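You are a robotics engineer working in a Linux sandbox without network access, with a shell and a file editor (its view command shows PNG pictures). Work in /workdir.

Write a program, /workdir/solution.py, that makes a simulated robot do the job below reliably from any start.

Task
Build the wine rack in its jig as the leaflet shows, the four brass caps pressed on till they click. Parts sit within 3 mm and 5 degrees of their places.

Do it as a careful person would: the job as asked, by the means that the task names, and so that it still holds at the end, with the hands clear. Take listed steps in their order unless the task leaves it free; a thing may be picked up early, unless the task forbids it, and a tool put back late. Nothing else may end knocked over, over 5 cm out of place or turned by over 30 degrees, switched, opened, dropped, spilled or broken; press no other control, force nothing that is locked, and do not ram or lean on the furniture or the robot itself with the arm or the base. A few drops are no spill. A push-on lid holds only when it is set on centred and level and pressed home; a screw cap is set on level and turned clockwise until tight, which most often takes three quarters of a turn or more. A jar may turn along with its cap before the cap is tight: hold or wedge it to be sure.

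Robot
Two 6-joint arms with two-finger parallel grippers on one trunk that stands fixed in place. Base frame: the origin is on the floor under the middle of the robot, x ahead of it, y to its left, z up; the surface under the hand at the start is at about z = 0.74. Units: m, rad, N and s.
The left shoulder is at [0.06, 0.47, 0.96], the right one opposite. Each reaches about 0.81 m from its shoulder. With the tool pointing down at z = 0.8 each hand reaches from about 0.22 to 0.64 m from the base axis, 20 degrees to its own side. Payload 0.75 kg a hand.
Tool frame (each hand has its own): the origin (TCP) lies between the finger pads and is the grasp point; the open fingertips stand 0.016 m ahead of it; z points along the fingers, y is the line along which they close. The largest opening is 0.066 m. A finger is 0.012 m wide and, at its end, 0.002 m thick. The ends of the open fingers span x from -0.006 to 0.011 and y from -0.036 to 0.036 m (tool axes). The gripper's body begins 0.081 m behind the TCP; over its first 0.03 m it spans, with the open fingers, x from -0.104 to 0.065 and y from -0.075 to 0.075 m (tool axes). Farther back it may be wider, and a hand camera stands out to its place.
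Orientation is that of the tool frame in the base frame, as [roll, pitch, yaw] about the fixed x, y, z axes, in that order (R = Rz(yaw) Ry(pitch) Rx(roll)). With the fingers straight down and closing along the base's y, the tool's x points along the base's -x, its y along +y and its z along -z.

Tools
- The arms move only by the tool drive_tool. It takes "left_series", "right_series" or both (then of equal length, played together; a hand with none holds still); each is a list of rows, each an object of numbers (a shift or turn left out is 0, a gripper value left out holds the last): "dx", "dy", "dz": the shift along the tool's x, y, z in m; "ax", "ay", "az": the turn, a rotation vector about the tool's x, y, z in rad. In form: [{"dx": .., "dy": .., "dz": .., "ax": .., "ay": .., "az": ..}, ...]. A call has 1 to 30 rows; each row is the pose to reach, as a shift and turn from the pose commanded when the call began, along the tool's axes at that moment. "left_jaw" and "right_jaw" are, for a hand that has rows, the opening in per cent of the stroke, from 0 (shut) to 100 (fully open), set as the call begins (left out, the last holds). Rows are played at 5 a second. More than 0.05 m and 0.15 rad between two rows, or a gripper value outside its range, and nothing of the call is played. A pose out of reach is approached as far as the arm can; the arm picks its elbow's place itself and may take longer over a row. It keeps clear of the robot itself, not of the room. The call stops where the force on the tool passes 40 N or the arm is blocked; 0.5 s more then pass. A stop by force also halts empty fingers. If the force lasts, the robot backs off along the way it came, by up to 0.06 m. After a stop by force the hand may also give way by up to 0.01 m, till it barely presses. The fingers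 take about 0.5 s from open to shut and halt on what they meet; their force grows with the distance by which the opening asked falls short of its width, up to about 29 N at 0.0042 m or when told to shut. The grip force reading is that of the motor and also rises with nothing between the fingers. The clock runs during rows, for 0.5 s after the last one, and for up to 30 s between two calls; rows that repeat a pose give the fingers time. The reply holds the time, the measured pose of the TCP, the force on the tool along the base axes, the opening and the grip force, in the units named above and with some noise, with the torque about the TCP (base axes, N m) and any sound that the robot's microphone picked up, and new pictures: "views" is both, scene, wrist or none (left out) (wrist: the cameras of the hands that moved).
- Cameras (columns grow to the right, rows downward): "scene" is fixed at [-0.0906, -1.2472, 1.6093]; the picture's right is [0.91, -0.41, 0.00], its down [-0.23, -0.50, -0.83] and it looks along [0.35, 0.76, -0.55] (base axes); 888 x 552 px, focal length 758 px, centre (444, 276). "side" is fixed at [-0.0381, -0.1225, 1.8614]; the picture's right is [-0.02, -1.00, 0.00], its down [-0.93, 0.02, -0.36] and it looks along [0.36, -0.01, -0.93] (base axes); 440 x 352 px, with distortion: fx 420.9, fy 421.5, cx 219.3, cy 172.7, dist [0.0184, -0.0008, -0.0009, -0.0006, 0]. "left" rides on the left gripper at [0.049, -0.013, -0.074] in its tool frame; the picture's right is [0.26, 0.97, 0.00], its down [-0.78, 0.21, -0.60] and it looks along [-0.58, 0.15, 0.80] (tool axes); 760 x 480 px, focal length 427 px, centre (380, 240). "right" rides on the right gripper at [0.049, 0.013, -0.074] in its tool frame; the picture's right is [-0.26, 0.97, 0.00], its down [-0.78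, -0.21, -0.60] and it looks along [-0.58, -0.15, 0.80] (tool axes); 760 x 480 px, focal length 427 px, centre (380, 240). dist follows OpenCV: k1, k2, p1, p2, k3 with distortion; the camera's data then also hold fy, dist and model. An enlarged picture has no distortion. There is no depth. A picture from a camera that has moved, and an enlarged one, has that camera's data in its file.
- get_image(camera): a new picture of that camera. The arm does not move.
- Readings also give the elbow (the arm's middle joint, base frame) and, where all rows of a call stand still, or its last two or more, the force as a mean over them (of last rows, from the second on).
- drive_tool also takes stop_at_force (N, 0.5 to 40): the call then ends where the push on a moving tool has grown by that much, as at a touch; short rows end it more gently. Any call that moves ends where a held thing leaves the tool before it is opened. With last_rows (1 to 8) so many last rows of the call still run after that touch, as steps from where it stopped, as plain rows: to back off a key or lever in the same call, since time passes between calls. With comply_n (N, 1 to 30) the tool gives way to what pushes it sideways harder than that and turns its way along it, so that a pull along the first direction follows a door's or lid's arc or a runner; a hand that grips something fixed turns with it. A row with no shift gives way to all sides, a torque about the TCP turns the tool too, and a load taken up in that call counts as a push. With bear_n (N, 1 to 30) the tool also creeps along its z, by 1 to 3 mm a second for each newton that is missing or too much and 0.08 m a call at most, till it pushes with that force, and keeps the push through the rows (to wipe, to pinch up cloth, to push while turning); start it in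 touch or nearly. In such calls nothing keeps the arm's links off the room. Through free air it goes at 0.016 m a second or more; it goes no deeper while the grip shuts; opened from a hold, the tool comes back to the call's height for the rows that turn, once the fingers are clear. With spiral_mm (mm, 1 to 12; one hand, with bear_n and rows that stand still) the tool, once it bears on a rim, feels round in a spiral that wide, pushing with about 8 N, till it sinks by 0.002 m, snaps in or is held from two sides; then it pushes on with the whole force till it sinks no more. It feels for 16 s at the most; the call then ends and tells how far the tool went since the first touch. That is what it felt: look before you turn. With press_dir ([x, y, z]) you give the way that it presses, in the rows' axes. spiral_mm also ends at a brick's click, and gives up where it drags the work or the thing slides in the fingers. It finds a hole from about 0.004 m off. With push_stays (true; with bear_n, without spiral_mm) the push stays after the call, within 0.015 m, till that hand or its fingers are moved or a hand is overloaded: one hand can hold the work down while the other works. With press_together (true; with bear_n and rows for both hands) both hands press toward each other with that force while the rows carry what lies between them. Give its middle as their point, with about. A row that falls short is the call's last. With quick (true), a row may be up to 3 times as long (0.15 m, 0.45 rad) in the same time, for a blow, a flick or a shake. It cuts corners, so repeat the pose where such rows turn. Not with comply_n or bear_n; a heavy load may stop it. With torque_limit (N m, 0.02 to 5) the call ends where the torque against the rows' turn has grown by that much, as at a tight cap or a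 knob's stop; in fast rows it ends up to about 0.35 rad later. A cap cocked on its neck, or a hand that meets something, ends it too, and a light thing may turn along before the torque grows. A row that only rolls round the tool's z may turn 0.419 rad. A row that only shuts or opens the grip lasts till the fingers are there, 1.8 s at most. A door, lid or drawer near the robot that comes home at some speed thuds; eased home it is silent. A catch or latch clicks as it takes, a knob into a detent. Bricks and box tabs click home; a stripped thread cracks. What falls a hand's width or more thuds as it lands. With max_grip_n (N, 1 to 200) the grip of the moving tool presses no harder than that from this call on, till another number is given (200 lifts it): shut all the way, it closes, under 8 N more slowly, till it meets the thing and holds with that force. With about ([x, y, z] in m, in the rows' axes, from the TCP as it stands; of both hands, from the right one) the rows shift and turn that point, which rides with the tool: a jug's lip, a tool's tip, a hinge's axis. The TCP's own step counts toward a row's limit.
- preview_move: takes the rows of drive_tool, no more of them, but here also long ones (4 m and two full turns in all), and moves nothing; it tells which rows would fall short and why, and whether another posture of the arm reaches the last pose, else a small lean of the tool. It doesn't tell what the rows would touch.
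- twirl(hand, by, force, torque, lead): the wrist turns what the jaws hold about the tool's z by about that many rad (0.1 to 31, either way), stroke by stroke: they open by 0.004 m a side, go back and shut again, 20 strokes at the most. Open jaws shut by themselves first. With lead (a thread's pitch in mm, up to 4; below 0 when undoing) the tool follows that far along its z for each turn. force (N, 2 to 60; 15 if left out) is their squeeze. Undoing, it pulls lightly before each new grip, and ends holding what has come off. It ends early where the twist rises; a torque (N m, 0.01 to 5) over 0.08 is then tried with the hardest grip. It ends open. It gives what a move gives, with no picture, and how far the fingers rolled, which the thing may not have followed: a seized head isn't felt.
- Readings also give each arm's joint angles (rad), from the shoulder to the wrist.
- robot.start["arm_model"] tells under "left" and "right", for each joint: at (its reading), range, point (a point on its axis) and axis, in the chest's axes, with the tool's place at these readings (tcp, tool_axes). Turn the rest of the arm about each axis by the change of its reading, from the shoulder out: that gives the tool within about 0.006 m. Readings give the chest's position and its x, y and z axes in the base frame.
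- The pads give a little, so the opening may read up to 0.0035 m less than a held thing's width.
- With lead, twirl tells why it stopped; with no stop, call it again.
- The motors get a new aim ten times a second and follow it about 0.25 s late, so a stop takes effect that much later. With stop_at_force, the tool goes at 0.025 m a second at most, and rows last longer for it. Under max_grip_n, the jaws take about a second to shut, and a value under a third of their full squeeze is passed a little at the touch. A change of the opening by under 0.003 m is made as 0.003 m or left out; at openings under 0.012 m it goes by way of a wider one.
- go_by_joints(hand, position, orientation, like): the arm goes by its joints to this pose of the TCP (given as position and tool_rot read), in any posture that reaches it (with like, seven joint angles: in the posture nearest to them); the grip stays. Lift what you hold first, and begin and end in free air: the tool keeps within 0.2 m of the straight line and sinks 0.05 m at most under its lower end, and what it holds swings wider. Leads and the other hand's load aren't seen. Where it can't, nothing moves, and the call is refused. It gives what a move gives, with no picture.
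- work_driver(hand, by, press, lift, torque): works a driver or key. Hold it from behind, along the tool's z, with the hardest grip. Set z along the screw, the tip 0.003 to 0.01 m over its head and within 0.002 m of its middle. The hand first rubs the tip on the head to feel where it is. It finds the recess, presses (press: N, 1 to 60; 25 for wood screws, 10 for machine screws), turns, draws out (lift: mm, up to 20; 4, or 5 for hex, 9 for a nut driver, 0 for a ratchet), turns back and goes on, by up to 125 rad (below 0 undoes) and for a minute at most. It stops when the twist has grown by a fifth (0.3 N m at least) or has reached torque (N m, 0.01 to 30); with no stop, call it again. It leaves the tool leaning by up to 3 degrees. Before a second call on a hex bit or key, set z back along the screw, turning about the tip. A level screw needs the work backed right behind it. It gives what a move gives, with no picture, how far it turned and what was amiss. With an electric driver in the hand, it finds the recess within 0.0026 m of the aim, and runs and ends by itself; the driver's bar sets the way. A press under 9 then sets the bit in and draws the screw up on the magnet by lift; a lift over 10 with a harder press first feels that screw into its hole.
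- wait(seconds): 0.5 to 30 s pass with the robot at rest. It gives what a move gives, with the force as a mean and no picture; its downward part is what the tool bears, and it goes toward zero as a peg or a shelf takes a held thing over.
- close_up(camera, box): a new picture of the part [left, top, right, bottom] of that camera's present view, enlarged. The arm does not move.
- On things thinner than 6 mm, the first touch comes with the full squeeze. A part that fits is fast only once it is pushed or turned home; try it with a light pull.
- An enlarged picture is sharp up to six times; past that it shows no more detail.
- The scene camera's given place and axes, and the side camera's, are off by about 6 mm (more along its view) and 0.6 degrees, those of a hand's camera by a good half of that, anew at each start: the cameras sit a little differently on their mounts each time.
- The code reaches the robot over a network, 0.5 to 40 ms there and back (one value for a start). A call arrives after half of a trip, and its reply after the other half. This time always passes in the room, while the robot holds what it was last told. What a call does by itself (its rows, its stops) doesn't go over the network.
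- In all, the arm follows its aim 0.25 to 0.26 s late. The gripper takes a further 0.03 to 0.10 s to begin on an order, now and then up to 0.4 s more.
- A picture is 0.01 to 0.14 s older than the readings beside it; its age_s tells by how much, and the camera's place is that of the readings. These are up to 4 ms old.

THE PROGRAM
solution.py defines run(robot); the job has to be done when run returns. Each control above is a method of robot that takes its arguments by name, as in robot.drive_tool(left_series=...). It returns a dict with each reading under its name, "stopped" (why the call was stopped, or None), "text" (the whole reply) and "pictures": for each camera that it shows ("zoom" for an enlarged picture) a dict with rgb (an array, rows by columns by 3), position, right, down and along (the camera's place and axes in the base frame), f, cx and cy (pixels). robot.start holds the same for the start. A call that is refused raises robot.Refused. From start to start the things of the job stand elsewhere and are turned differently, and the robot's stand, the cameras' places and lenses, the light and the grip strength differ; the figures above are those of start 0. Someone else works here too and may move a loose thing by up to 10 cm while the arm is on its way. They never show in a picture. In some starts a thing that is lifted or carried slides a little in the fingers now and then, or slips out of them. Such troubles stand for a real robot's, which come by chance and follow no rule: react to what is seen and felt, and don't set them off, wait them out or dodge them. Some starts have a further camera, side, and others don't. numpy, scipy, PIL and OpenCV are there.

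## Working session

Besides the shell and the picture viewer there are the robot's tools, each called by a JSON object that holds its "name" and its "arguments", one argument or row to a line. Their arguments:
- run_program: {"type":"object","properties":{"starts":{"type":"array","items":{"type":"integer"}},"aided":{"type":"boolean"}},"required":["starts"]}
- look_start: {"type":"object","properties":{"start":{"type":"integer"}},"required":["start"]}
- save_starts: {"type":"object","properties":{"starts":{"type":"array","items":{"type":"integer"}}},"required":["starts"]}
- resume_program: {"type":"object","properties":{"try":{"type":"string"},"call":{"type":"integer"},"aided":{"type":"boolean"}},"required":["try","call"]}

Start 0 reads:
time: 0.0
left_position: [0.3364, 0.1104, 0.9764]
left_tool_rot: [3.131, -0.009, -3.141]
left_contact_force: [0.5, -0.8, 0.3]
left_wrist_torque: [0.01, 0.02, -0.02]
left_width: 0.0661
left_grip_force: 0.1
left_joint angles: [0.916, 0.353, 0.0, 1.368, 0.0, 1.433, 0.915]
left_elbow: [0.1569, 0.3431, 1.2209]
right_position: [0.365, -0.2037, 1.0415]
right_tool_rot: [-3.133, -0.011, -3.137]
right_contact_force: [0.0, 0.3, 0.2]
right_wrist_torque: [0.02, -0.04, -0.01]
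right_width: 0.0661
right_grip_force: 0.1
right_joint angles: [0.717, 0.164, 0.0, 1.424, 0.0, 1.567, 0.712]
right_elbow: [0.141, -0.3989, 1.2459]
chest position: [-0.0001, -0.0001, 0.9599]
chest axes: [[1.0, 0.0004, 0.0], [-0.0004, 1.0, 0.0], [0.0, 0.0, 1.0]]
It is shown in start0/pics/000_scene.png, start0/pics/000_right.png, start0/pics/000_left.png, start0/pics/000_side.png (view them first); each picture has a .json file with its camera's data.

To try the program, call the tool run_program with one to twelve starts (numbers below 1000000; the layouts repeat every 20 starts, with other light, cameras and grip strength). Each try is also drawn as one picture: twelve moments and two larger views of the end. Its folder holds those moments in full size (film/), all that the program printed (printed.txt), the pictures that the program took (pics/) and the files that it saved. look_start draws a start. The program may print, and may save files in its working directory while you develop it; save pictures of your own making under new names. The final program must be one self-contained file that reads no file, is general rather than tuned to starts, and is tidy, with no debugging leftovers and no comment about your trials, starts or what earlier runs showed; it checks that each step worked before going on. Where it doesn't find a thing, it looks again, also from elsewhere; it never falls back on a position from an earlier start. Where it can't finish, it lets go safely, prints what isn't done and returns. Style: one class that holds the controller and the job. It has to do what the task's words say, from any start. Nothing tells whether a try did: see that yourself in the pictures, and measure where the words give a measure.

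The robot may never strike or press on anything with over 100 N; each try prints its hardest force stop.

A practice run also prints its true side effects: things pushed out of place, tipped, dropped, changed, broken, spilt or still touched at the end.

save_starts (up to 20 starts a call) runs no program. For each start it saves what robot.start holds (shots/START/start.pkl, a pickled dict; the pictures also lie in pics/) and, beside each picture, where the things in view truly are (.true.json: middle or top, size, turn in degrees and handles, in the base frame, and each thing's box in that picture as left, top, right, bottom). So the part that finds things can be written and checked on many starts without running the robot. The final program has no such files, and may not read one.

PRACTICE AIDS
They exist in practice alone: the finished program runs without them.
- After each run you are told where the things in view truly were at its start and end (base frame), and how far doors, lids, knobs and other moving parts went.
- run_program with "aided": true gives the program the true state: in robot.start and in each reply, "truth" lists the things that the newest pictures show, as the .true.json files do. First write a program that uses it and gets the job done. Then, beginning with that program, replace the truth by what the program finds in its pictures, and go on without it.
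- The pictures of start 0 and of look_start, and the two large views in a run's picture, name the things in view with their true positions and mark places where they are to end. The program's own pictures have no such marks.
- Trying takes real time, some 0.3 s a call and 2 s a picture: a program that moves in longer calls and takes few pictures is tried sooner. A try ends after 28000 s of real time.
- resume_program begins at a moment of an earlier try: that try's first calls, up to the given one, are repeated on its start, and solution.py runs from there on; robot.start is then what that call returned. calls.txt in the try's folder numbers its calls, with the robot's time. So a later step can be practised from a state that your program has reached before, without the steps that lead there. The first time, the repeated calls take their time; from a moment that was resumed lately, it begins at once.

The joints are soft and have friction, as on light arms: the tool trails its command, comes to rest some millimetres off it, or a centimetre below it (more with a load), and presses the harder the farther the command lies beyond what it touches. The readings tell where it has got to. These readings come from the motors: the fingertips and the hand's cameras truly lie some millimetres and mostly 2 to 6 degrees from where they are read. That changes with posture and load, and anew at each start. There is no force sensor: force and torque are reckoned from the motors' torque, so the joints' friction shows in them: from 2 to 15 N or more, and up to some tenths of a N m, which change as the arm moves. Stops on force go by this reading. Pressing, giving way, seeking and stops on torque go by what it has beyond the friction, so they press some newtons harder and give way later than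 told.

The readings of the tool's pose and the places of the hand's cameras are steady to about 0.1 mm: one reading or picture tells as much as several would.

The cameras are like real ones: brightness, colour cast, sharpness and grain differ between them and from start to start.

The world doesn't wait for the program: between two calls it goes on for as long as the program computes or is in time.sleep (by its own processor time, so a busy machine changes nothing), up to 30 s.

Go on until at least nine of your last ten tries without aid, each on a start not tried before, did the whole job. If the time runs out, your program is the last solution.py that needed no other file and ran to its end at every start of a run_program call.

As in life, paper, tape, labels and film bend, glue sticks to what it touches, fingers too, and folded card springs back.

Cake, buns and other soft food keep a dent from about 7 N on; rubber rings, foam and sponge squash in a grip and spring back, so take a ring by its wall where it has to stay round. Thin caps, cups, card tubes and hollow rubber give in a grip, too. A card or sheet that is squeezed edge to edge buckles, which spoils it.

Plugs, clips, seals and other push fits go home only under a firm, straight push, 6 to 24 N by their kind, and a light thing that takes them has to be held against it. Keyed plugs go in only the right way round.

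```bash
cd /workdir; ls -laR . | head -60; nproc; free -g; python3 -c "import cv2, scipy, numpy; print(cv2.__version__, scipy.__version__, numpy.__version__)"; for f in start0/pics/*.json; do echo $f; cat $f; echo; done
```

```text
.:
total 16
drwxr-xr-x  4 agent agent 4096 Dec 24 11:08 .
drwxr-xr-x 22 root  root  4096 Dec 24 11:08 ..
drwxr-xr-x  2 agent agent 4096 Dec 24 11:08 pics
drwxr-xr-x  3 agent agent 4096 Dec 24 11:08 start0

./pics:
total 8
drwxr-xr-x 2 agent agent 4096 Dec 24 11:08 .
drwxr-xr-x 4 agent agent 4096 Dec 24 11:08 ..

./start0:
total 12
drwxr-xr-x 3 agent agent 4096 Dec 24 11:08 .
drwxr-xr-x 4 agent agent 4096 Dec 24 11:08 ..
drwxr-xr-x 2 agent agent 4096 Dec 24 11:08 pics

./start0/pics:
total 1984
drwxr-xr-x 2 agent agent   4096 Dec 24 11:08 .
drwxr-xr-x 3 agent agent   4096 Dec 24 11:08 ..
-rw-r--r-- 1 agent agent    194 Jan  1  1970 000_left.json
-rw-r--r-- 1 agent agent 524925 Jan  1  1970 000_left.png
-rw-r--r-- 1 agent agent    200 Jan  1  1970 000_right.json
-rw-r--r-- 1 agent agent 511341 Jan  1  1970 000_right.png
-rw-r--r-- 1 agent agent    199 Jan  1  1970 000_scene.json
-rw-r--r-- 1 agent agent 736578 Jan  1  1970 000_scene.png
-rw-r--r-- 1 agent agent    280 Jan  1  1970 000_side.json
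-rw-r--r-- 1 agent agent 225761 Jan  1  1970 000_side.png
2
               total        used        free      shared  buff/cache   available
Mem:               3           0           3           0           0           3
Swap:              0           0           0
4.12.0 1.16.1 2.3.5
start0/pics/000_left.json
{"position": [0.2889, 0.0965, 1.0507], "right": [-0.2572, 0.9663, 0.0128], "down": [0.781, 0.2, 0.5917], "along": [0.5692, 0.1622, -0.8061], "f": 426.8, "cx": 380.0, "cy": 240.0, "age_s": 0.106}
start0/pics/000_right.json
{"position": [0.3173, -0.1907, 1.115], "right": [0.2491, 0.9684, -0.0105], "down": [0.7839, -0.1953, 0.5894], "along": [0.5688, -0.1551, -0.8077], "f": 426.8, "cx": 380.0, "cy": 240.0, "age_s": 0.111}
start0/pics/000_scene.json
{"position": [-0.0906, -1.2472, 1.6093], "right": [0.9099, -0.4149, 0.0], "down": [-0.2283, -0.5006, -0.835], "along": [0.3464, 0.7598, -0.5502], "f": 758.3, "cx": 444.0, "cy": 276.0, "age_s": 0.082}
start0/pics/000_side.json
{"position": [-0.0381, -0.1225, 1.8614], "right": [-0.018, -0.9998, 0.0], "down": [-0.9313, 0.0168, -0.3638], "along": [0.3638, -0.0066, -0.9315], "f": 420.9, "cx": 219.3, "cy": 172.7, "fy": 421.5, "dist": [0.0184, -0.0008, -0.0009, -0.0006, 0], "model": "radial", "age_s": 0.105}
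```

View /workdir/start0/pics/000_scene.png

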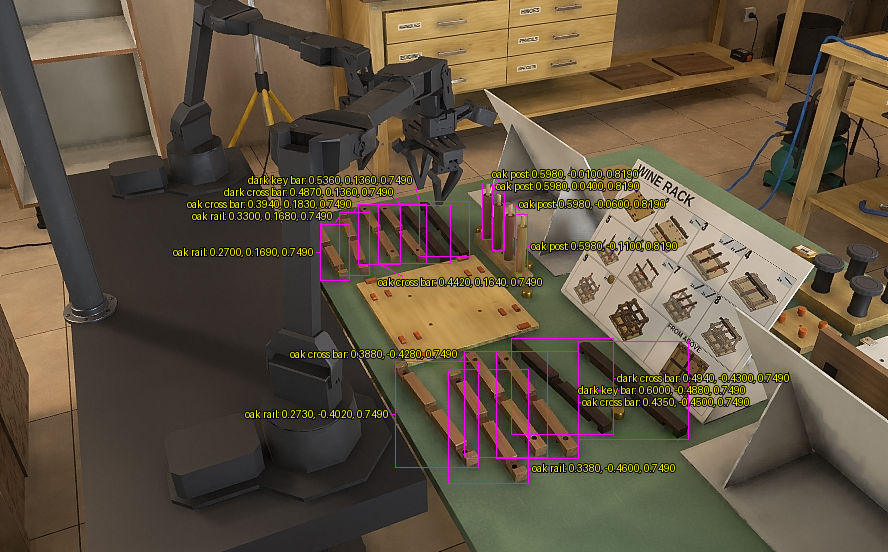

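View /workdir/start0/pics/000_right.png

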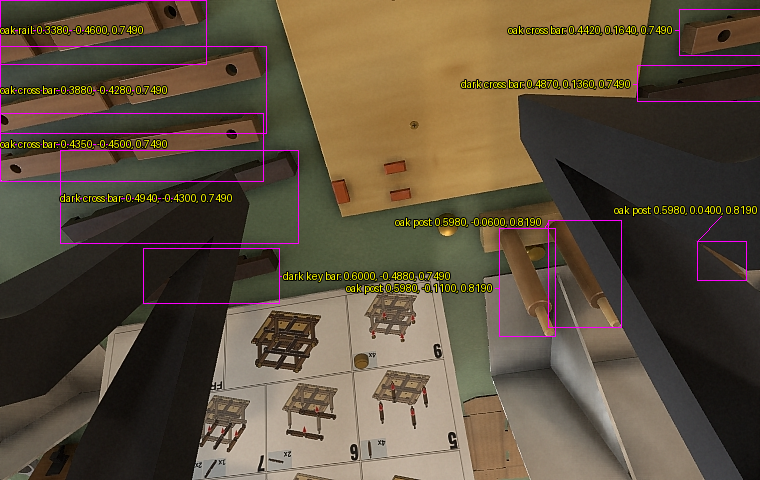

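View /workdir/start0/pics/000_left.png

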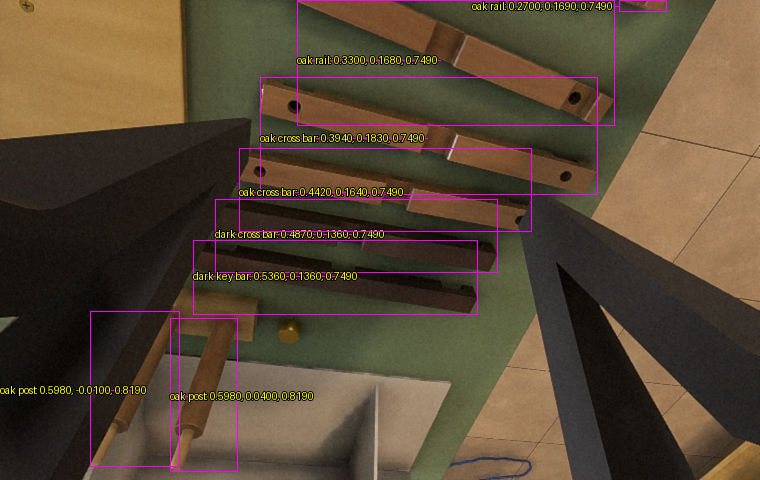

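View /workdir/start0/pics/000_side.png

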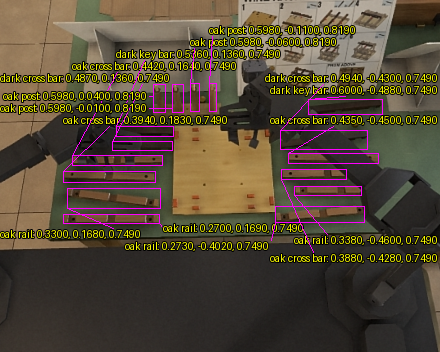

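{"name": "save_starts", "arguments": {
  "starts": [0,1,2,3,4,5,6,7,8,9,10,11,12,13,14,15,16,17,18,19]
}}

```text
shots/0: start.pkl, pics/000_scene.true.json, pics/000_right.true.json, pics/000_left.true.json, pics/000_side.true.json
shots/1: start.pkl, pics/000_scene.true.json, pics/000_right.true.json, pics/000_left.true.json, pics/000_side.true.json
shots/2: start.pkl, pics/000_scene.true.json, pics/000_right.true.json, pics/000_left.true.json, pics/000_side.true.json
shots/3: start.pkl, pics/000_scene.true.json, pics/000_right.true.json, pics/000_left.true.json, pics/000_side.true.json
shots/4: start.pkl, pics/000_scene.true.json, pics/000_right.true.json, pics/000_left.true.json, pics/000_side.true.json
shots/5: start.pkl, pics/000_scene.true.json, pics/000_right.true.json, pics/000_left.true.json, pics/000_side.true.json
shots/6: start.pkl, pics/000_scene.true.json, pics/000_right.true.json, pics/000_left.true.json, pics/000_side.true.json
shots/7: start.pkl, pics/000_scene.true.json, pics/000_right.true.json, pics/000_left.true.json, pics/000_side.true.json
shots/8: start.pkl, pics/000_scene.true.json, pics/000_right.true.json, pics/000_left.true.json, pics/000_side.true.json
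shots/9: start.pkl, pics/000_scene.true.json, pics/000_right.true.json, pics/000_left.true.json, pics/000_side.true.json
shots/10: start.pkl, pics/000_scene.true.json, pics/000_right.true.json, pics/000_left.true.json, pics/000_side.true.json
shots/11: start.pkl, pics/000_scene.true.json, pics/000_right.true.json, pics/000_left.true.json, pics/000_side.true.json
shots/12: start.pkl, pics/000_scene.true.json, pics/000_right.true.json, pics/000_left.true.json, pics/000_side.true.json
shots/13: start.pkl, pics/000_scene.true.json, pics/000_right.true.json, pics/000_left.true.json, pics/000_side.true.json
shots/14: start.pkl, pics/000_scene.true.json, pics/000_right.true.json, pics/000_left.true.json, pics/000_side.true.json
shots/15: start.pkl, pics/000_scene.true.json, pics/000_right.true.json, pics/000_left.true.json, pics/000_side.true.json
shots/16: start.pkl, pics/000_scene.true.json, pics/000_right.true.json, pics/000_left.true.json, pics/000_side.true.json
shots/17: start.pkl, pics/000_scene.true.json, pics/000_right.true.json, pics/000_left.true.json, pics/000_side.true.json
shots/18: start.pkl, pics/000_scene.true.json, pics/000_right.true.json, pics/000_left.true.json, pics/000_side.true.json
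shots/19: start.pkl, pics/000_scene.true.json, pics/000_right.true.json, pics/000_left.true.json, pics/000_side.true.json
```

```bash
cd /workdir; ls -R shots/0 shots/1; cat shots/0/pics/000_scene.true.json; echo; python3 -c "
import pickle
s=pickle.load(open('shots/0/start.pkl','rb'))
for k,v in s.items():
    if k=='pictures':
        for c,p in v.items(): print(c,{a:(b if a!='rgb' else b.shape) for a,b in p.items()})
    else: print(k,':',v)
"
```

```text
shots/0:
pics
start.pkl

shots/0/pics:
000_left.json
000_left.png
000_left.true.json
000_right.json
000_right.png
000_right.true.json
000_scene.json
000_scene.png
000_scene.true.json
000_side.json
000_side.png
000_side.true.json

shots/1:
pics
start.pkl

shots/1/pics:
000_left.json
000_left.png
000_left.true.json
000_right.json
000_right.png
000_right.true.json
000_scene.json
000_scene.png
000_scene.true.json
000_side.json
000_side.png
000_side.true.json
{"time_s": 0.0, "things": [{"name": "oak rail", "centre": [0.27, 0.169, 0.749], "size": [0.252, 0.02, 0.018], "yaw": -92.0, "tilt": 0, "foot_top_z": [0.74, 0.758], "box": [320, 224, 349, 280]}, {"name": "oak rail", "centre": [0.338, -0.46, 0.749], "size": [0.252, 0.02, 0.018], "yaw": -91.0, "tilt": 0, "foot_top_z": [0.74, 0.758], "box": [448, 369, 528, 483]}, {"name": "oak cross bar", "centre": [0.435, -0.45, 0.749], "size": [0.252, 0.02, 0.018], "yaw": -92.0, "tilt": 0, "foot_top_z": [0.74, 0.758], "box": [496, 351, 578, 458]}, {"name": "oak cross bar", "centre": [0.394, 0.183, 0.749], "size": [0.252, 0.02, 0.018], "yaw": -93.0, "tilt": 0, "foot_top_z": [0.74, 0.758], "box": [358, 204, 400, 264]}, {"name": "dark cross bar", "centre": [0.487, 0.136, 0.749], "size": [0.252, 0.02, 0.018], "yaw": -91.0, "tilt": 0, "foot_top_z": [0.74, 0.758], "box": [400, 205, 450, 263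]}, {"name": "dark key bar", "centre": [0.6, -0.488, 0.749], "size": [0.252, 0.02, 0.018], "yaw": 95.0, "tilt": 0, "foot_top_z": [0.74, 0.758], "box": [578, 341, 688, 439]}, {"name": "oak rail", "centre": [0.33, 0.168, 0.749], "size": [0.252, 0.02, 0.018], "yaw": -98.0, "tilt": 0, "foot_top_z": [0.74, 0.758], "box": [339, 212, 369, 275]}, {"name": "oak rail", "centre": [0.273, -0.402, 0.749], "size": [0.252, 0.02, 0.018], "yaw": -86.0, "tilt": 0, "foot_top_z": [0.74, 0.758], "box": [395, 361, 478, 467]}, {"name": "oak cross bar", "centre": [0.388, -0.428, 0.749], "size": [0.252, 0.02, 0.018], "yaw": -90.0, "tilt": 0, "foot_top_z": [0.74, 0.758], "box": [464, 351, 547, 457]}, {"name": "oak cross bar", "centre": [0.442, 0.164, 0.749], "size": [0.252, 0.02, 0.018], "yaw": -91.0, "tilt": 0, "foot_top_z": [0.74, 0.758], "box": [378, 204, 426, 263]}, {"name": "dark cross bar", "centre": [0.494, -0.43, 0.749], "size": [0.252, 0.02, 0.018], "yaw": -84.0, "tilt": 0, "foot_top_z": [0.74, 0.758], "box": [511, 338, 613, 434]}, {"name": "dark key bar", "centre": [0.536, 0.136, 0.749], "size": [0.252, 0.02, 0.018], "yaw": -92.0, "tilt": 0, "foot_top_z": [0.74, 0.758], "box": [419, 201, 469, 256]}, {"name": "oak post", "centre": [0.598, 0.04, 0.819], "size": [0.02, 0.02, 0.148], "yaw": 90.0, "tilt": 0, "foot_top_z": [0.745, 0.893], "box": [482, 183, 492, 239]}, {"name": "oak post", "centre": [0.598, -0.01, 0.819], "size": [0.02, 0.02, 0.148], "yaw": 90.0, "tilt": 0, "foot_top_z": [0.745, 0.893], "box": [492, 193, 504, 250]}, {"name": "oak post", "centre": [0.598, -0.06, 0.819], "size": [0.02, 0.02, 0.148], "yaw": 90.0, "tilt": 0, "foot_top_z": [0.745, 0.893], "box": [503, 203, 515, 261]}, {"name": "oak post", "centre": [0.598, -0.11, 0.819], "size": [0.02, 0.02, 0.148], "yaw": 90.0, "tilt":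 0, "foot_top_z": [0.745, 0.893], "box": [515, 214, 527, 273]}]}
stopped : None
text : time: 0.0
left_position: [0.3364, 0.1104, 0.9764]
left_tool_rot: [3.131, -0.009, -3.141]
left_contact_force: [0.5, -0.8, 0.3]
left_wrist_torque: [0.01, 0.02, -0.02]
left_width: 0.0661
left_grip_force: 0.1
left_joint angles: [0.916, 0.353, 0.0, 1.368, 0.0, 1.433, 0.915]
left_elbow: [0.1569, 0.3431, 1.2209]
right_position: [0.365, -0.2037, 1.0415]
right_tool_rot: [-3.133, -0.011, -3.137]
right_contact_force: [0.0, 0.3, 0.2]
right_wrist_torque: [0.02, -0.04, -0.01]
right_width: 0.0661
right_grip_force: 0.1
right_joint angles: [0.717, 0.164, 0.0, 1.424, 0.0, 1.567, 0.712]
right_elbow: [0.141, -0.3989, 1.2459]
chest position: [-0.0001, -0.0001, 0.9599]
chest axes: [[1.0, 0.0004, 0.0], [-0.0004, 1.0, 0.0], [0.0, 0.0, 1.0]]
time : 0.0
left_position : [0.3364, 0.1104, 0.9764]
left_tool_rot : [3.131, -0.009, -3.141]
left_contact_force : [0.5, -0.8, 0.3]
left_wrist_torque : [0.01, 0.02, -0.02]
left_width : 0.0661
left_grip_force : 0.1
left_joint angles : [0.916, 0.353, 0.0, 1.368, 0.0, 1.433, 0.915]
left_elbow : [0.1569, 0.3431, 1.2209]
right_position : [0.365, -0.2037, 1.0415]
right_tool_rot : [-3.133, -0.011, -3.137]
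right_contact_force : [0.0, 0.3, 0.2]
right_wrist_torque : [0.02, -0.04, -0.01]
right_width : 0.0661
right_grip_force : 0.1
right_joint angles : [0.717, 0.164, 0.0, 1.424, 0.0, 1.567, 0.712]
right_elbow : [0.141, -0.3989, 1.2459]
chest position : [-0.0001, -0.0001, 0.9599]
chest axes : [[1.0, 0.0004, 0.0], [-0.0004, 1.0, 0.0], [0.0, 0.0, 1.0]]
scene {'position': array([-0.0906, -1.2472,  1.6093]), 'right': array([ 0.9099, -0.4149,  0.    ]), 'down': array([-0.2283, -0.5006, -0.835 ]), 'along': array([ 0.3464,  0.7598, -0.5502]), 'f': 758.3, 'cx': 444.0, 'cy': 276.0, 'age_s': 0.082, 'rgb': (552, 888, 3)}
right {'position': array([ 0.3173, -0.1907,  1.115 ]), 'right': array([ 0.2491,  0.9684, -0.0105]), 'down': array([ 0.7839, -0.1953,  0.5894]), 'along': array([ 0.5688, -0.1551, -0.8077]), 'f': 426.8, 'cx': 380.0, 'cy': 240.0, 'age_s': 0.111, 'rgb': (480, 760, 3)}
left {'position': array([0.2889, 0.0965, 1.0507]), 'right': array([-0.2572,  0.9663,  0.0128]), 'down': array([0.781 , 0.2   , 0.5917]), 'along': array([ 0.5692,  0.1622, -0.8061]), 'f': 426.8, 'cx': 380.0, 'cy': 240.0, 'age_s': 0.106, 'rgb': (480, 760, 3)}
side {'position': array([-0.0381, -0.1225,  1.8614]), 'right': array([-0.018 , -0.9998,  0.    ]), 'down': array([-0.9313,  0.0168, -0.3638]), 'along': array([ 0.3638, -0.0066, -0.9315]), 'f': 420.9, 'cx': 219.3, 'cy': 172.7, 'fy': 421.5, 'dist': array([ 0.0184, -0.0008, -0.0009, -0.0006,  0.    ]), 'model': 'radial', 'age_s': 0.105, 'rgb': (352, 440, 3)}
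arm_model : {'left': {'at': [0.9156, 0.35325, 0.0, 1.36816, 0.00052, 1.43379, 0.91455], 'range': [[-3.05433, 3.05433], [-1.81514, 1.22173], [0.0, 0.0], [0.03491, 3.10669], [-3.05433, 3.05433], [-1.8326, 2.19911], [-3.05433, 3.05433]], 'point': [[0.06, 0.47, -0.048], [0.06, 0.47, 0.0], [0.06, 0.47, 0.0], [0.1573, 0.3434, 0.2609], [0.2778, 0.1866, 0.2309], [0.338, 0.1082, 0.2159], [0.3371, 0.1093, 0.1111]], 'axis': [[0.0, 0.0, -1.0], [0.7929, 0.6093, 0.0], [0.0, 0.0, 0.0], [0.7929, 0.6093, 0.0], [-0.6024, 0.784, 0.1501], [0.7929, 0.6094, -0.0005], [0.0087, -0.0104, 0.9999]], 'slides': [False, False, False, False, False, False, False], 'tcp': [0.3363, 0.1103, 0.0161], 'tool_axes': [[-1.0, 0.0001, 0.0079], [0.0002, 0.9999, 0.0104], [-0.0079, 0.0104, -0.9999]]}, 'right': {'at': [0.71733, 0.16336, 0.0, 1.42419, 0.0007, 1.56748, 0.7114], 'range': [[-3.05433, 3.05433], [-1.81514, 1.22173], [0.0, 0.0], [0.03491, 3.10669], [-3.05433, 3.05433], [-1.8326, 2.19911], [-3.05433, 3.05433]], 'point': [[0.06, -0.47, -0.048], [0.06, -0.47, 0.0], [0.06, -0.47, 0.0], [0.1411, -0.3993, 0.2863], [0.2917, -0.2678, 0.283], [0.3671, -0.2021, 0.2813], [0.366, -0.203, 0.1765]], 'axis': [[0.0, 0.0, 1.0], [-0.6574, 0.7535, 0.0], [0.0, 0.0, 0.0], [-0.6574, 0.7535, 0.0], [0.7534, 0.6573, -0.0168], [-0.6574, 0.7535, 0.0007], [-0.0106, -0.0083, -0.9999]], 'slides': [False, False, False, False, False, False, False], 'tcp': [0.365, -0.2037, 0.0815], 'tool_axes': [[-0.9999, -0.0051, 0.0098], [-0.0052, 1.0, -0.0082], [-0.0098, -0.0083, -0.9999]]}}
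```

View /workdir/shots/0/pics/000_scene.png

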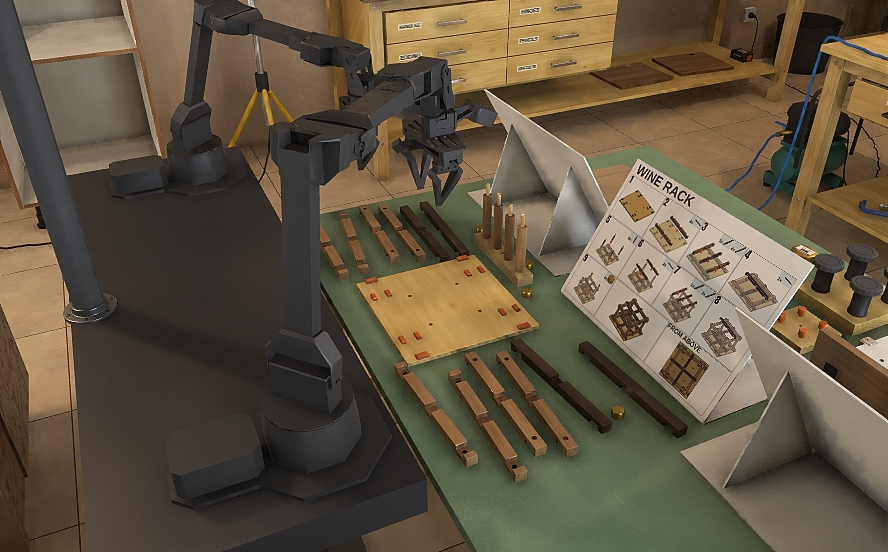

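```bash
cd /workdir; mkdir -p dev; cat > dev/mont.py <<'E'
import sys, cv2, numpy as np
def mont(files, out, cols=3, scale=1.0, labels=None):
    ims=[cv2.imread(f) if isinstance(f,str) else f for f in files]
    h=max(i.shape[0] for i in ims); w=max(i.shape[1] for i in ims)
    rows=(len(ims)+cols-1)//cols
    M=np.zeros((rows*h,cols*w,3),np.uint8)
    for k,i in enumerate(ims):
        i=i.copy()
        if labels: cv2.putText(i,str(labels[k]),(5,22),0,0.7,(0,255,255),2)
        M[k//cols*h:k//cols*h+i.shape[0],k%cols*w:k%cols*w+i.shape[1]]=i
    if scale!=1: M=cv2.resize(M,None,fx=scale,fy=scale,interpolation=cv2.INTER_AREA if scale<1 else cv2.INTER_CUBIC)
    cv2.imwrite(out,M)
if __name__=='__main__':
    mont(sys.argv[4:],sys.argv[1],int(sys.argv[2]),float(sys.argv[3]),labels=[f.split('/')[-1][:14] for f in sys.argv[4:]])
E
python3 -c "
import sys; sys.path.insert(0,'dev')
from mont import mont
mont([f'shots/{i}/pics/000_scene.png' for i in range(1,10)],'dev/m1.png',3,0.7,list(range(1,10)))
mont([f'shots/{i}/pics/000_side.png' for i in range(0,20)],'dev/m2.png',5,0.9,list(range(0,20)))
"
cat > solution.py <<'E'
def run(robot):
    r = robot.close_up(camera='scene', box=[555,150,825,430])
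    r = robot.close_up(camera='scene', box=[590,175,720,290])
    r = robot.close_up(camera='scene', box=[675,225,805,340])
    r = robot.close_up(camera='scene', box=[560,240,690,355])
    r = robot.close_up(camera='scene', box=[640,290,770,405])
    r = robot.close_up(camera='scene', box=[345,240,545,380])
    r = robot.close_up(camera='scene', box=[385,330,700,490])
    r = robot.close_up(camera='side', box=[235,0,400,90])
    r = robot.close_up(camera='right', box=[180,280,480,480])
    print(r['text'])
    print({k:(v if k!='rgb' else v.shape) for k,v in r['pictures']['zoom'].items()})
    print(dir(robot))
E
```

```text
(no output)
```

{"name": "run_program", "arguments": {
  "starts": [0]
}}

```text
start 0: the program ran to its end; ended at 0 s after 9 calls; force stops 0; side effects: none; picture: runs/002_start0/film.png
truly, at the start (base frame, m): oak rail middle [0.27, 0.169, 0.749], turned -92.0 degrees; oak rail middle [0.338, -0.46, 0.749], turned -91.0 degrees; oak cross bar middle [0.435, -0.45, 0.749], turned -92.0 degrees; oak cross bar middle [0.394, 0.183, 0.749], turned -93.0 degrees; dark cross bar middle [0.487, 0.136, 0.749], turned -91.0 degrees; dark key bar middle [0.6, -0.488, 0.749], turned 95.0 degrees; oak rail middle [0.33, 0.168, 0.749], turned -98.0 degrees; oak rail middle [0.273, -0.402, 0.749], turned -86.0 degrees; oak cross bar middle [0.388, -0.428, 0.749], turned -90.0 degrees; oak cross bar middle [0.442, 0.164, 0.749], turned -91.0 degrees; dark cross bar middle [0.494, -0.43, 0.749], turned -84.0 degrees; dark key bar middle [0.536, 0.136, 0.749], turned -92.0 degrees; oak post middle [0.598, 0.04, 0.819], turned 90.0 degrees; oak post middle [0.598, -0.01, 0.819], turned 90.0 degrees; oak post middle [0.598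, -0.06, 0.819], turned 90.0 degrees; oak post middle [0.598, -0.11, 0.819], turned 90.0 degrees
truly, at the end (base frame, m): oak rail middle [0.27, 0.169, 0.749], turned -92.0 degrees; oak rail middle [0.338, -0.46, 0.749], turned -91.0 degrees; oak cross bar middle [0.435, -0.45, 0.749], turned -92.0 degrees; oak cross bar middle [0.394, 0.183, 0.749], turned -93.0 degrees; dark cross bar middle [0.487, 0.136, 0.749], turned -91.0 degrees; dark key bar middle [0.6, -0.488, 0.749], turned 95.0 degrees; oak rail middle [0.33, 0.168, 0.749], turned -98.0 degrees; oak rail middle [0.273, -0.402, 0.749], turned -86.0 degrees; oak cross bar middle [0.388, -0.428, 0.749], turned -90.0 degrees; oak cross bar middle [0.442, 0.164, 0.749], turned -91.0 degrees; dark cross bar middle [0.494, -0.43, 0.749], turned -84.0 degrees; dark key bar middle [0.536, 0.136, 0.749], turned -92.0 degrees; oak post middle [0.598, 0.04, 0.819], turned 90.0 degrees; oak post middle [0.598, -0.01, 0.819], turned 90.0 degrees; oak post middle [0.598, -0.06, 0.819], turned 90.0 degrees; oak post middle [0.598, -0.11, 0.819], turned 90.0 degrees
2.40 times; it has an f, cx and cy of its own
{'position': array([ 0.3172, -0.1908,  1.115 ]), 'right': array([ 0.2494,  0.9683, -0.0105]), 'down': array([ 0.7838, -0.1956,  0.5894]), 'along': array([ 0.5687, -0.1554, -0.8077]), 'f': 1024.4, 'cx': 500.0, 'cy': -96.0, 'age_s': 0.095, 'rgb': (480, 760, 3)}
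['Refused', '__class__', '__delattr__', '__dict__', '__dir__', '__doc__', '__eq__', '__firstlineno__', '__format__', '__ge__', '__getattr__', '__getattribute__', '__getstate__', '__gt__', '__hash__', '__init__', '__init_subclass__', '__le__', '__lt__', '__module__', '__ne__', '__new__', '__reduce__', '__reduce_ex__', '__repr__', '__setattr__', '__sizeof__', '__static_attributes__', '__str__', '__subclasshook__', '__weakref__', '_answer', '_n', 'start']
```

View /workdir/dev/m1.png

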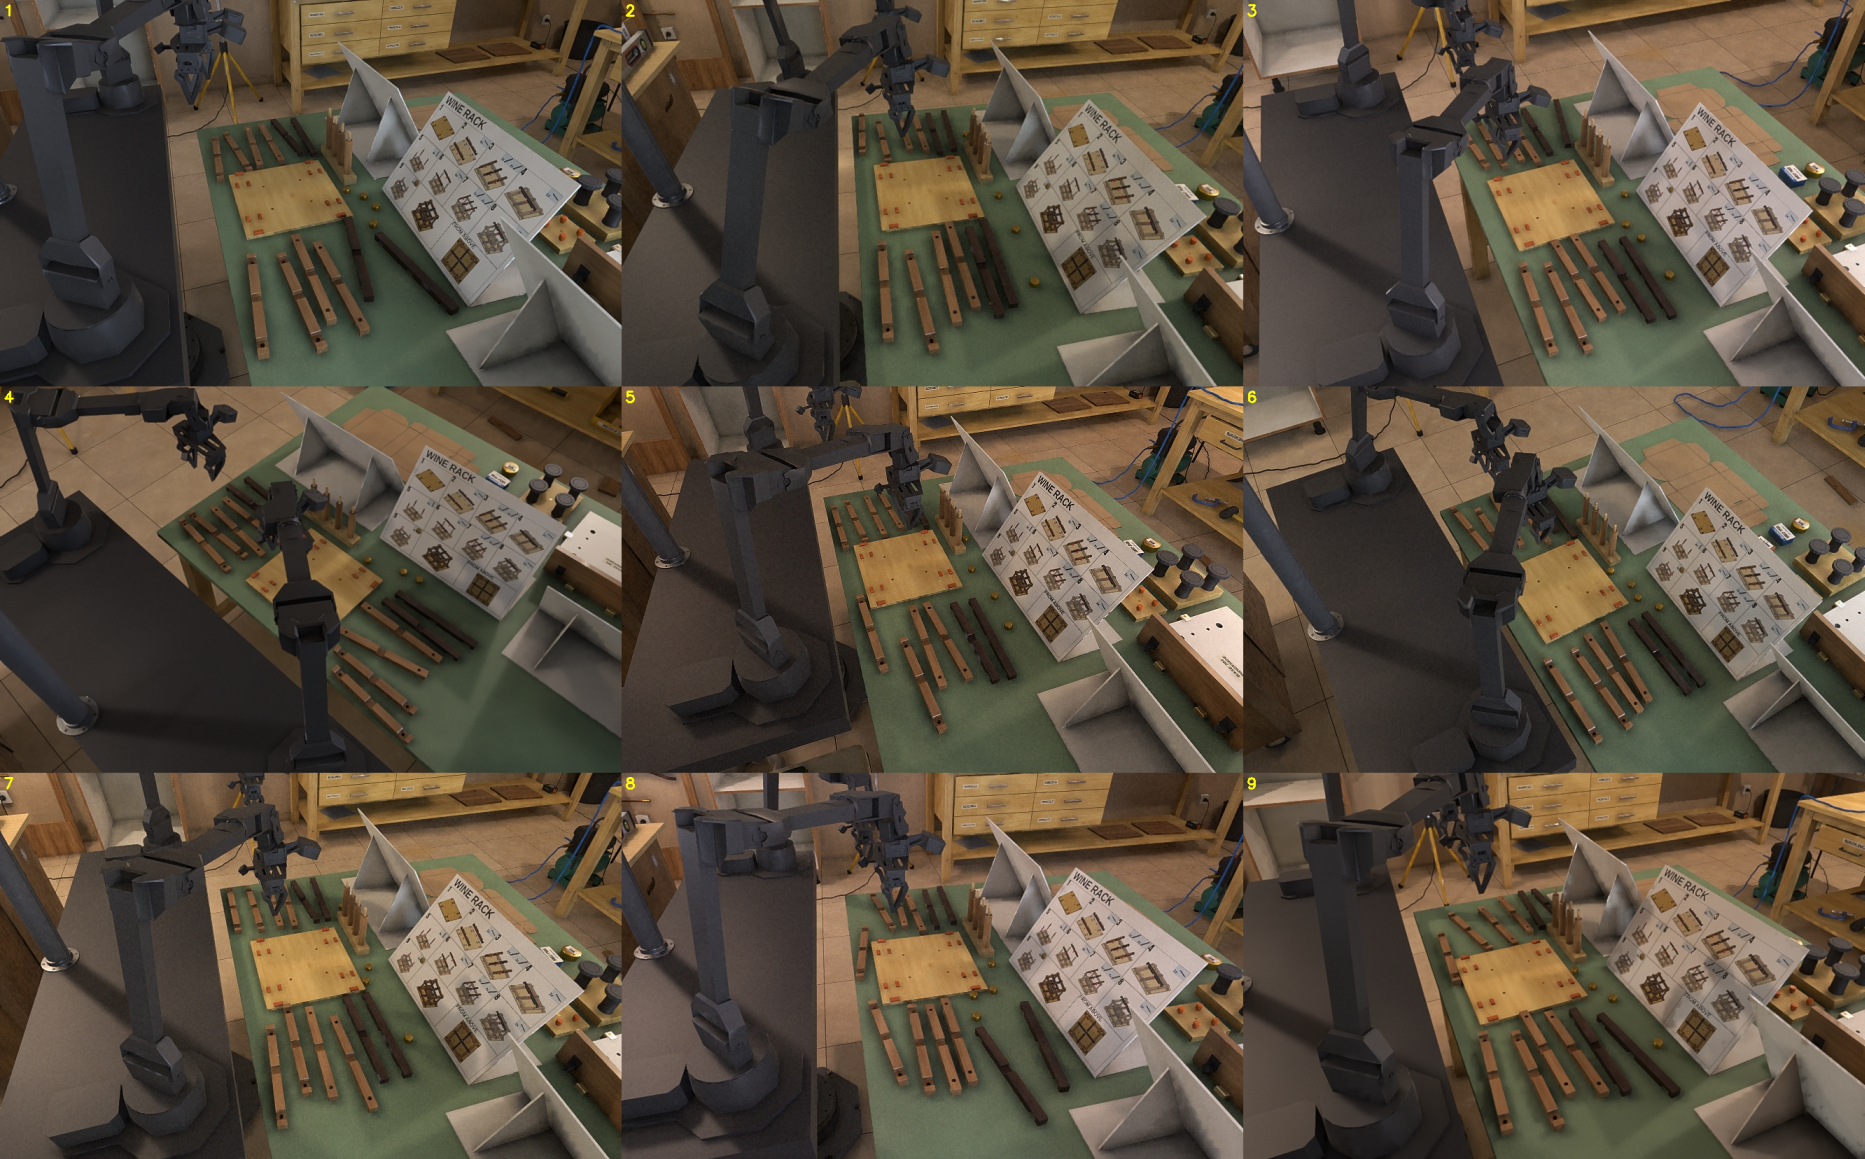

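View /workdir/dev/m2.png

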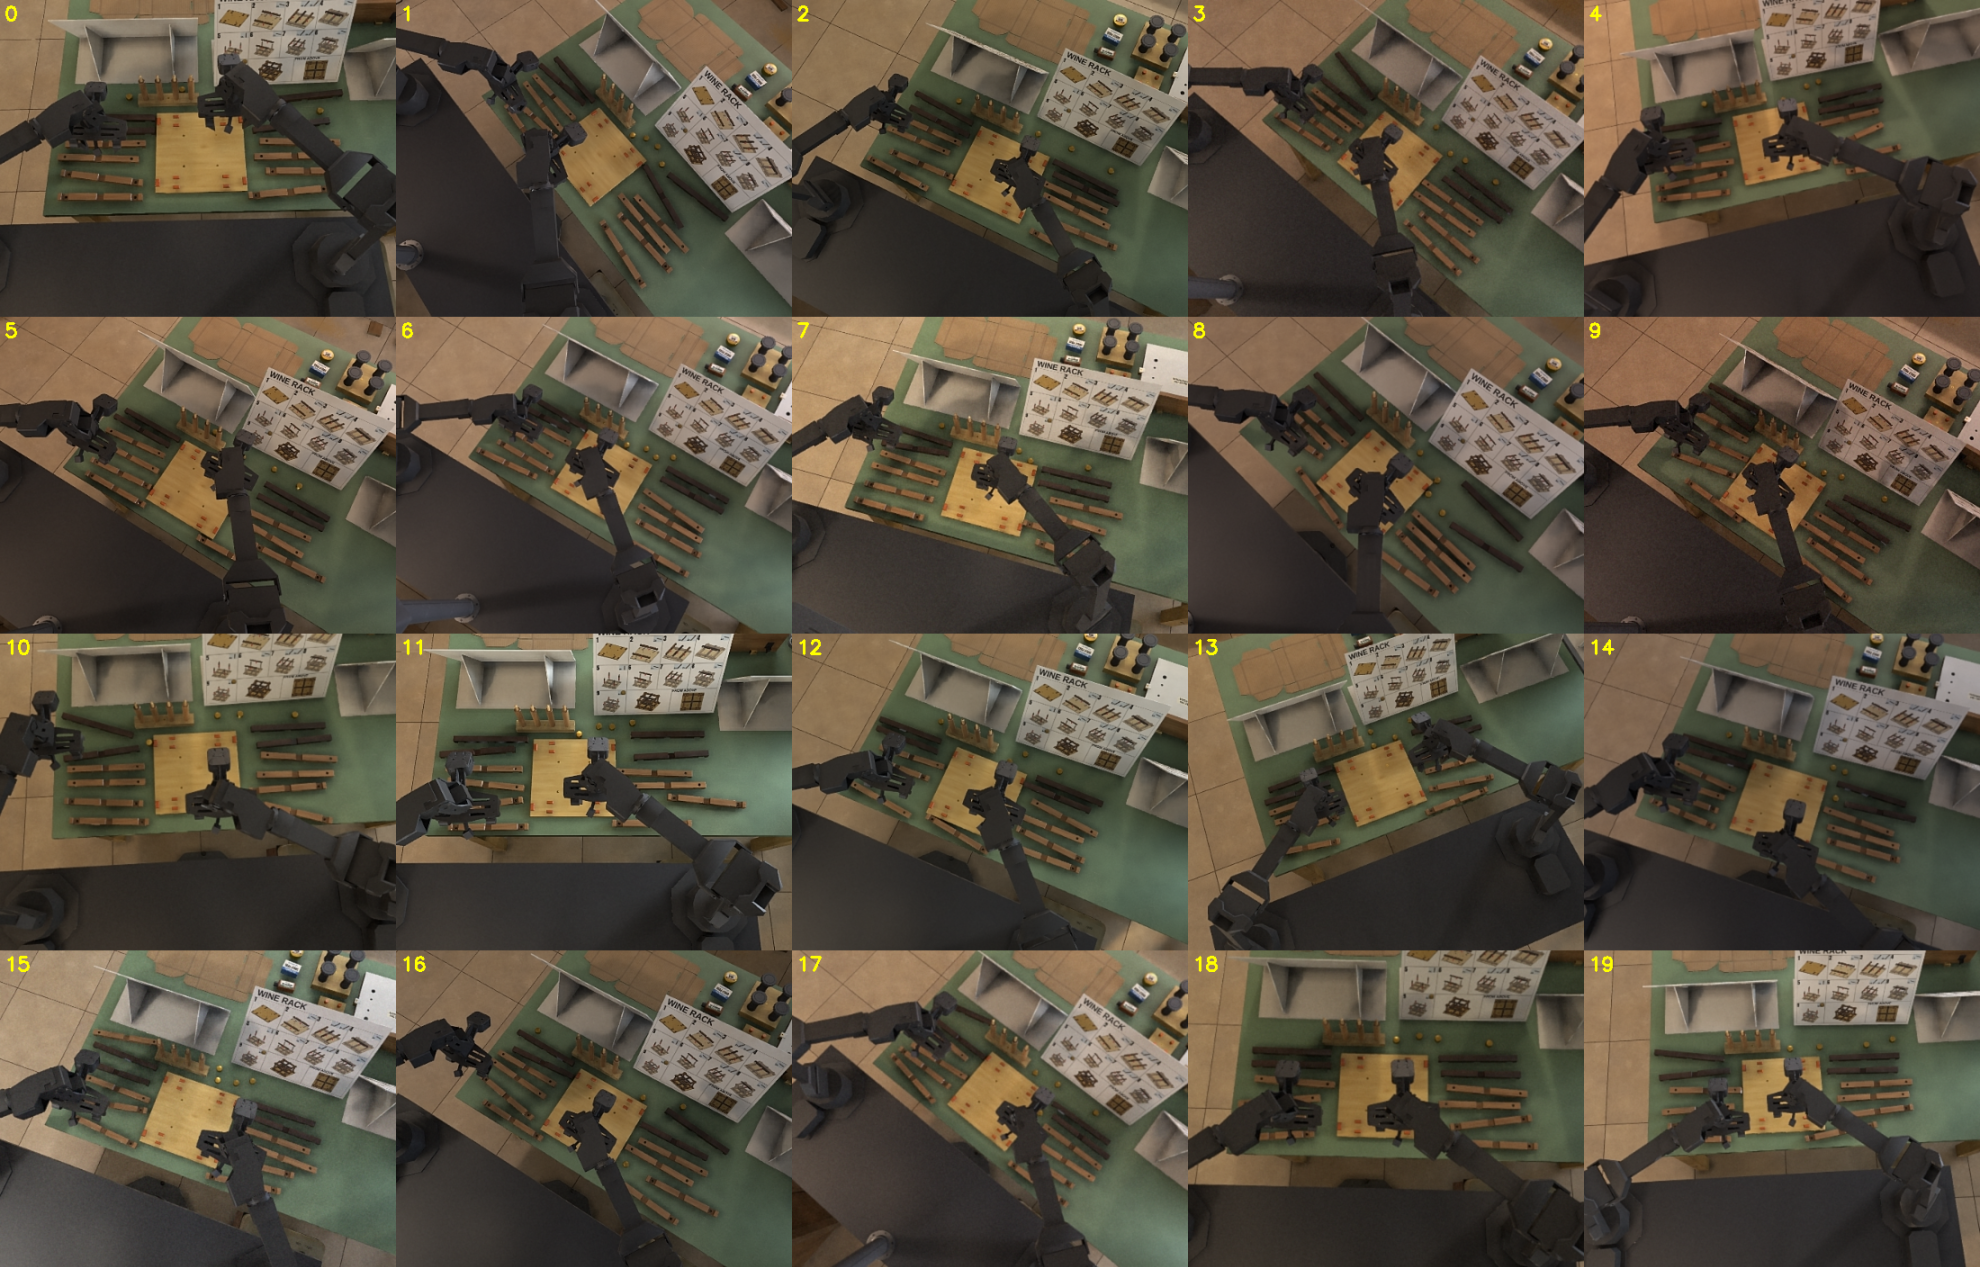

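```bash
cd /workdir; ls -R runs/002_start0 | head -50; cat runs/002_start0/calls.txt; head -c 1500 runs/002_start0/printed.txt
```

```text
runs/002_start0:
calls.txt
film
film.png
pics
printed.txt
solution.py

runs/002_start0/film:
00_0s.png
01_0s.png
02_0s.png
03_0s.png
04_0s.png
05_0s.png
06_0s.png
07_0s.png
08_0s.png
09_0s.png
10_0s.png
11_0s.png

runs/002_start0/pics:
000_left.json
000_left.png
000_right.json
000_right.png
000_scene.json
000_scene.png
000_side.json
000_side.png
001_zoom.json
001_zoom.png
002_zoom.json
002_zoom.png
003_zoom.json
003_zoom.png
004_zoom.json
004_zoom.png
005_zoom.json
005_zoom.png
006_zoom.json
006_zoom.png
007_zoom.json
007_zoom.png
008_zoom.json
008_zoom.png
009_zoom.json
009_zoom.png
1 0.1 s close_up
2 0.2 s close_up
3 0.2 s close_up
4 0.2 s close_up
5 0.2 s close_up
6 0.3 s close_up
7 0.3 s close_up
8 0.3 s close_up
9 0.3 s close_up
2.40 times; it has an f, cx and cy of its own
{'position': array([ 0.3172, -0.1908,  1.115 ]), 'right': array([ 0.2494,  0.9683, -0.0105]), 'down': array([ 0.7838, -0.1956,  0.5894]), 'along': array([ 0.5687, -0.1554, -0.8077]), 'f': 1024.4, 'cx': 500.0, 'cy': -96.0, 'age_s': 0.095, 'rgb': (480, 760, 3)}
['Refused', '__class__', '__delattr__', '__dict__', '__dir__', '__doc__', '__eq__', '__firstlineno__', '__format__', '__ge__', '__getattr__', '__getattribute__', '__getstate__', '__gt__', '__hash__', '__init__', '__init_subclass__', '__le__', '__lt__', '__module__', '__ne__', '__new__', '__reduce__', '__reduce_ex__', '__repr__', '__setattr__', '__sizeof__', '__static_attributes__', '__str__', '__subclasshook__', '__weakref__', '_answer', '_n', 'start']
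```

```bash
cd /workdir; python3 dev/mont.py dev/m1.png 2 1.3 runs/002_start0/pics/00[2345]_zoom.png; python3 dev/mont.py dev/m2.png 2 1 runs/002_start0/pics/00[6789]_zoom.png
```

```text
(no output)
```

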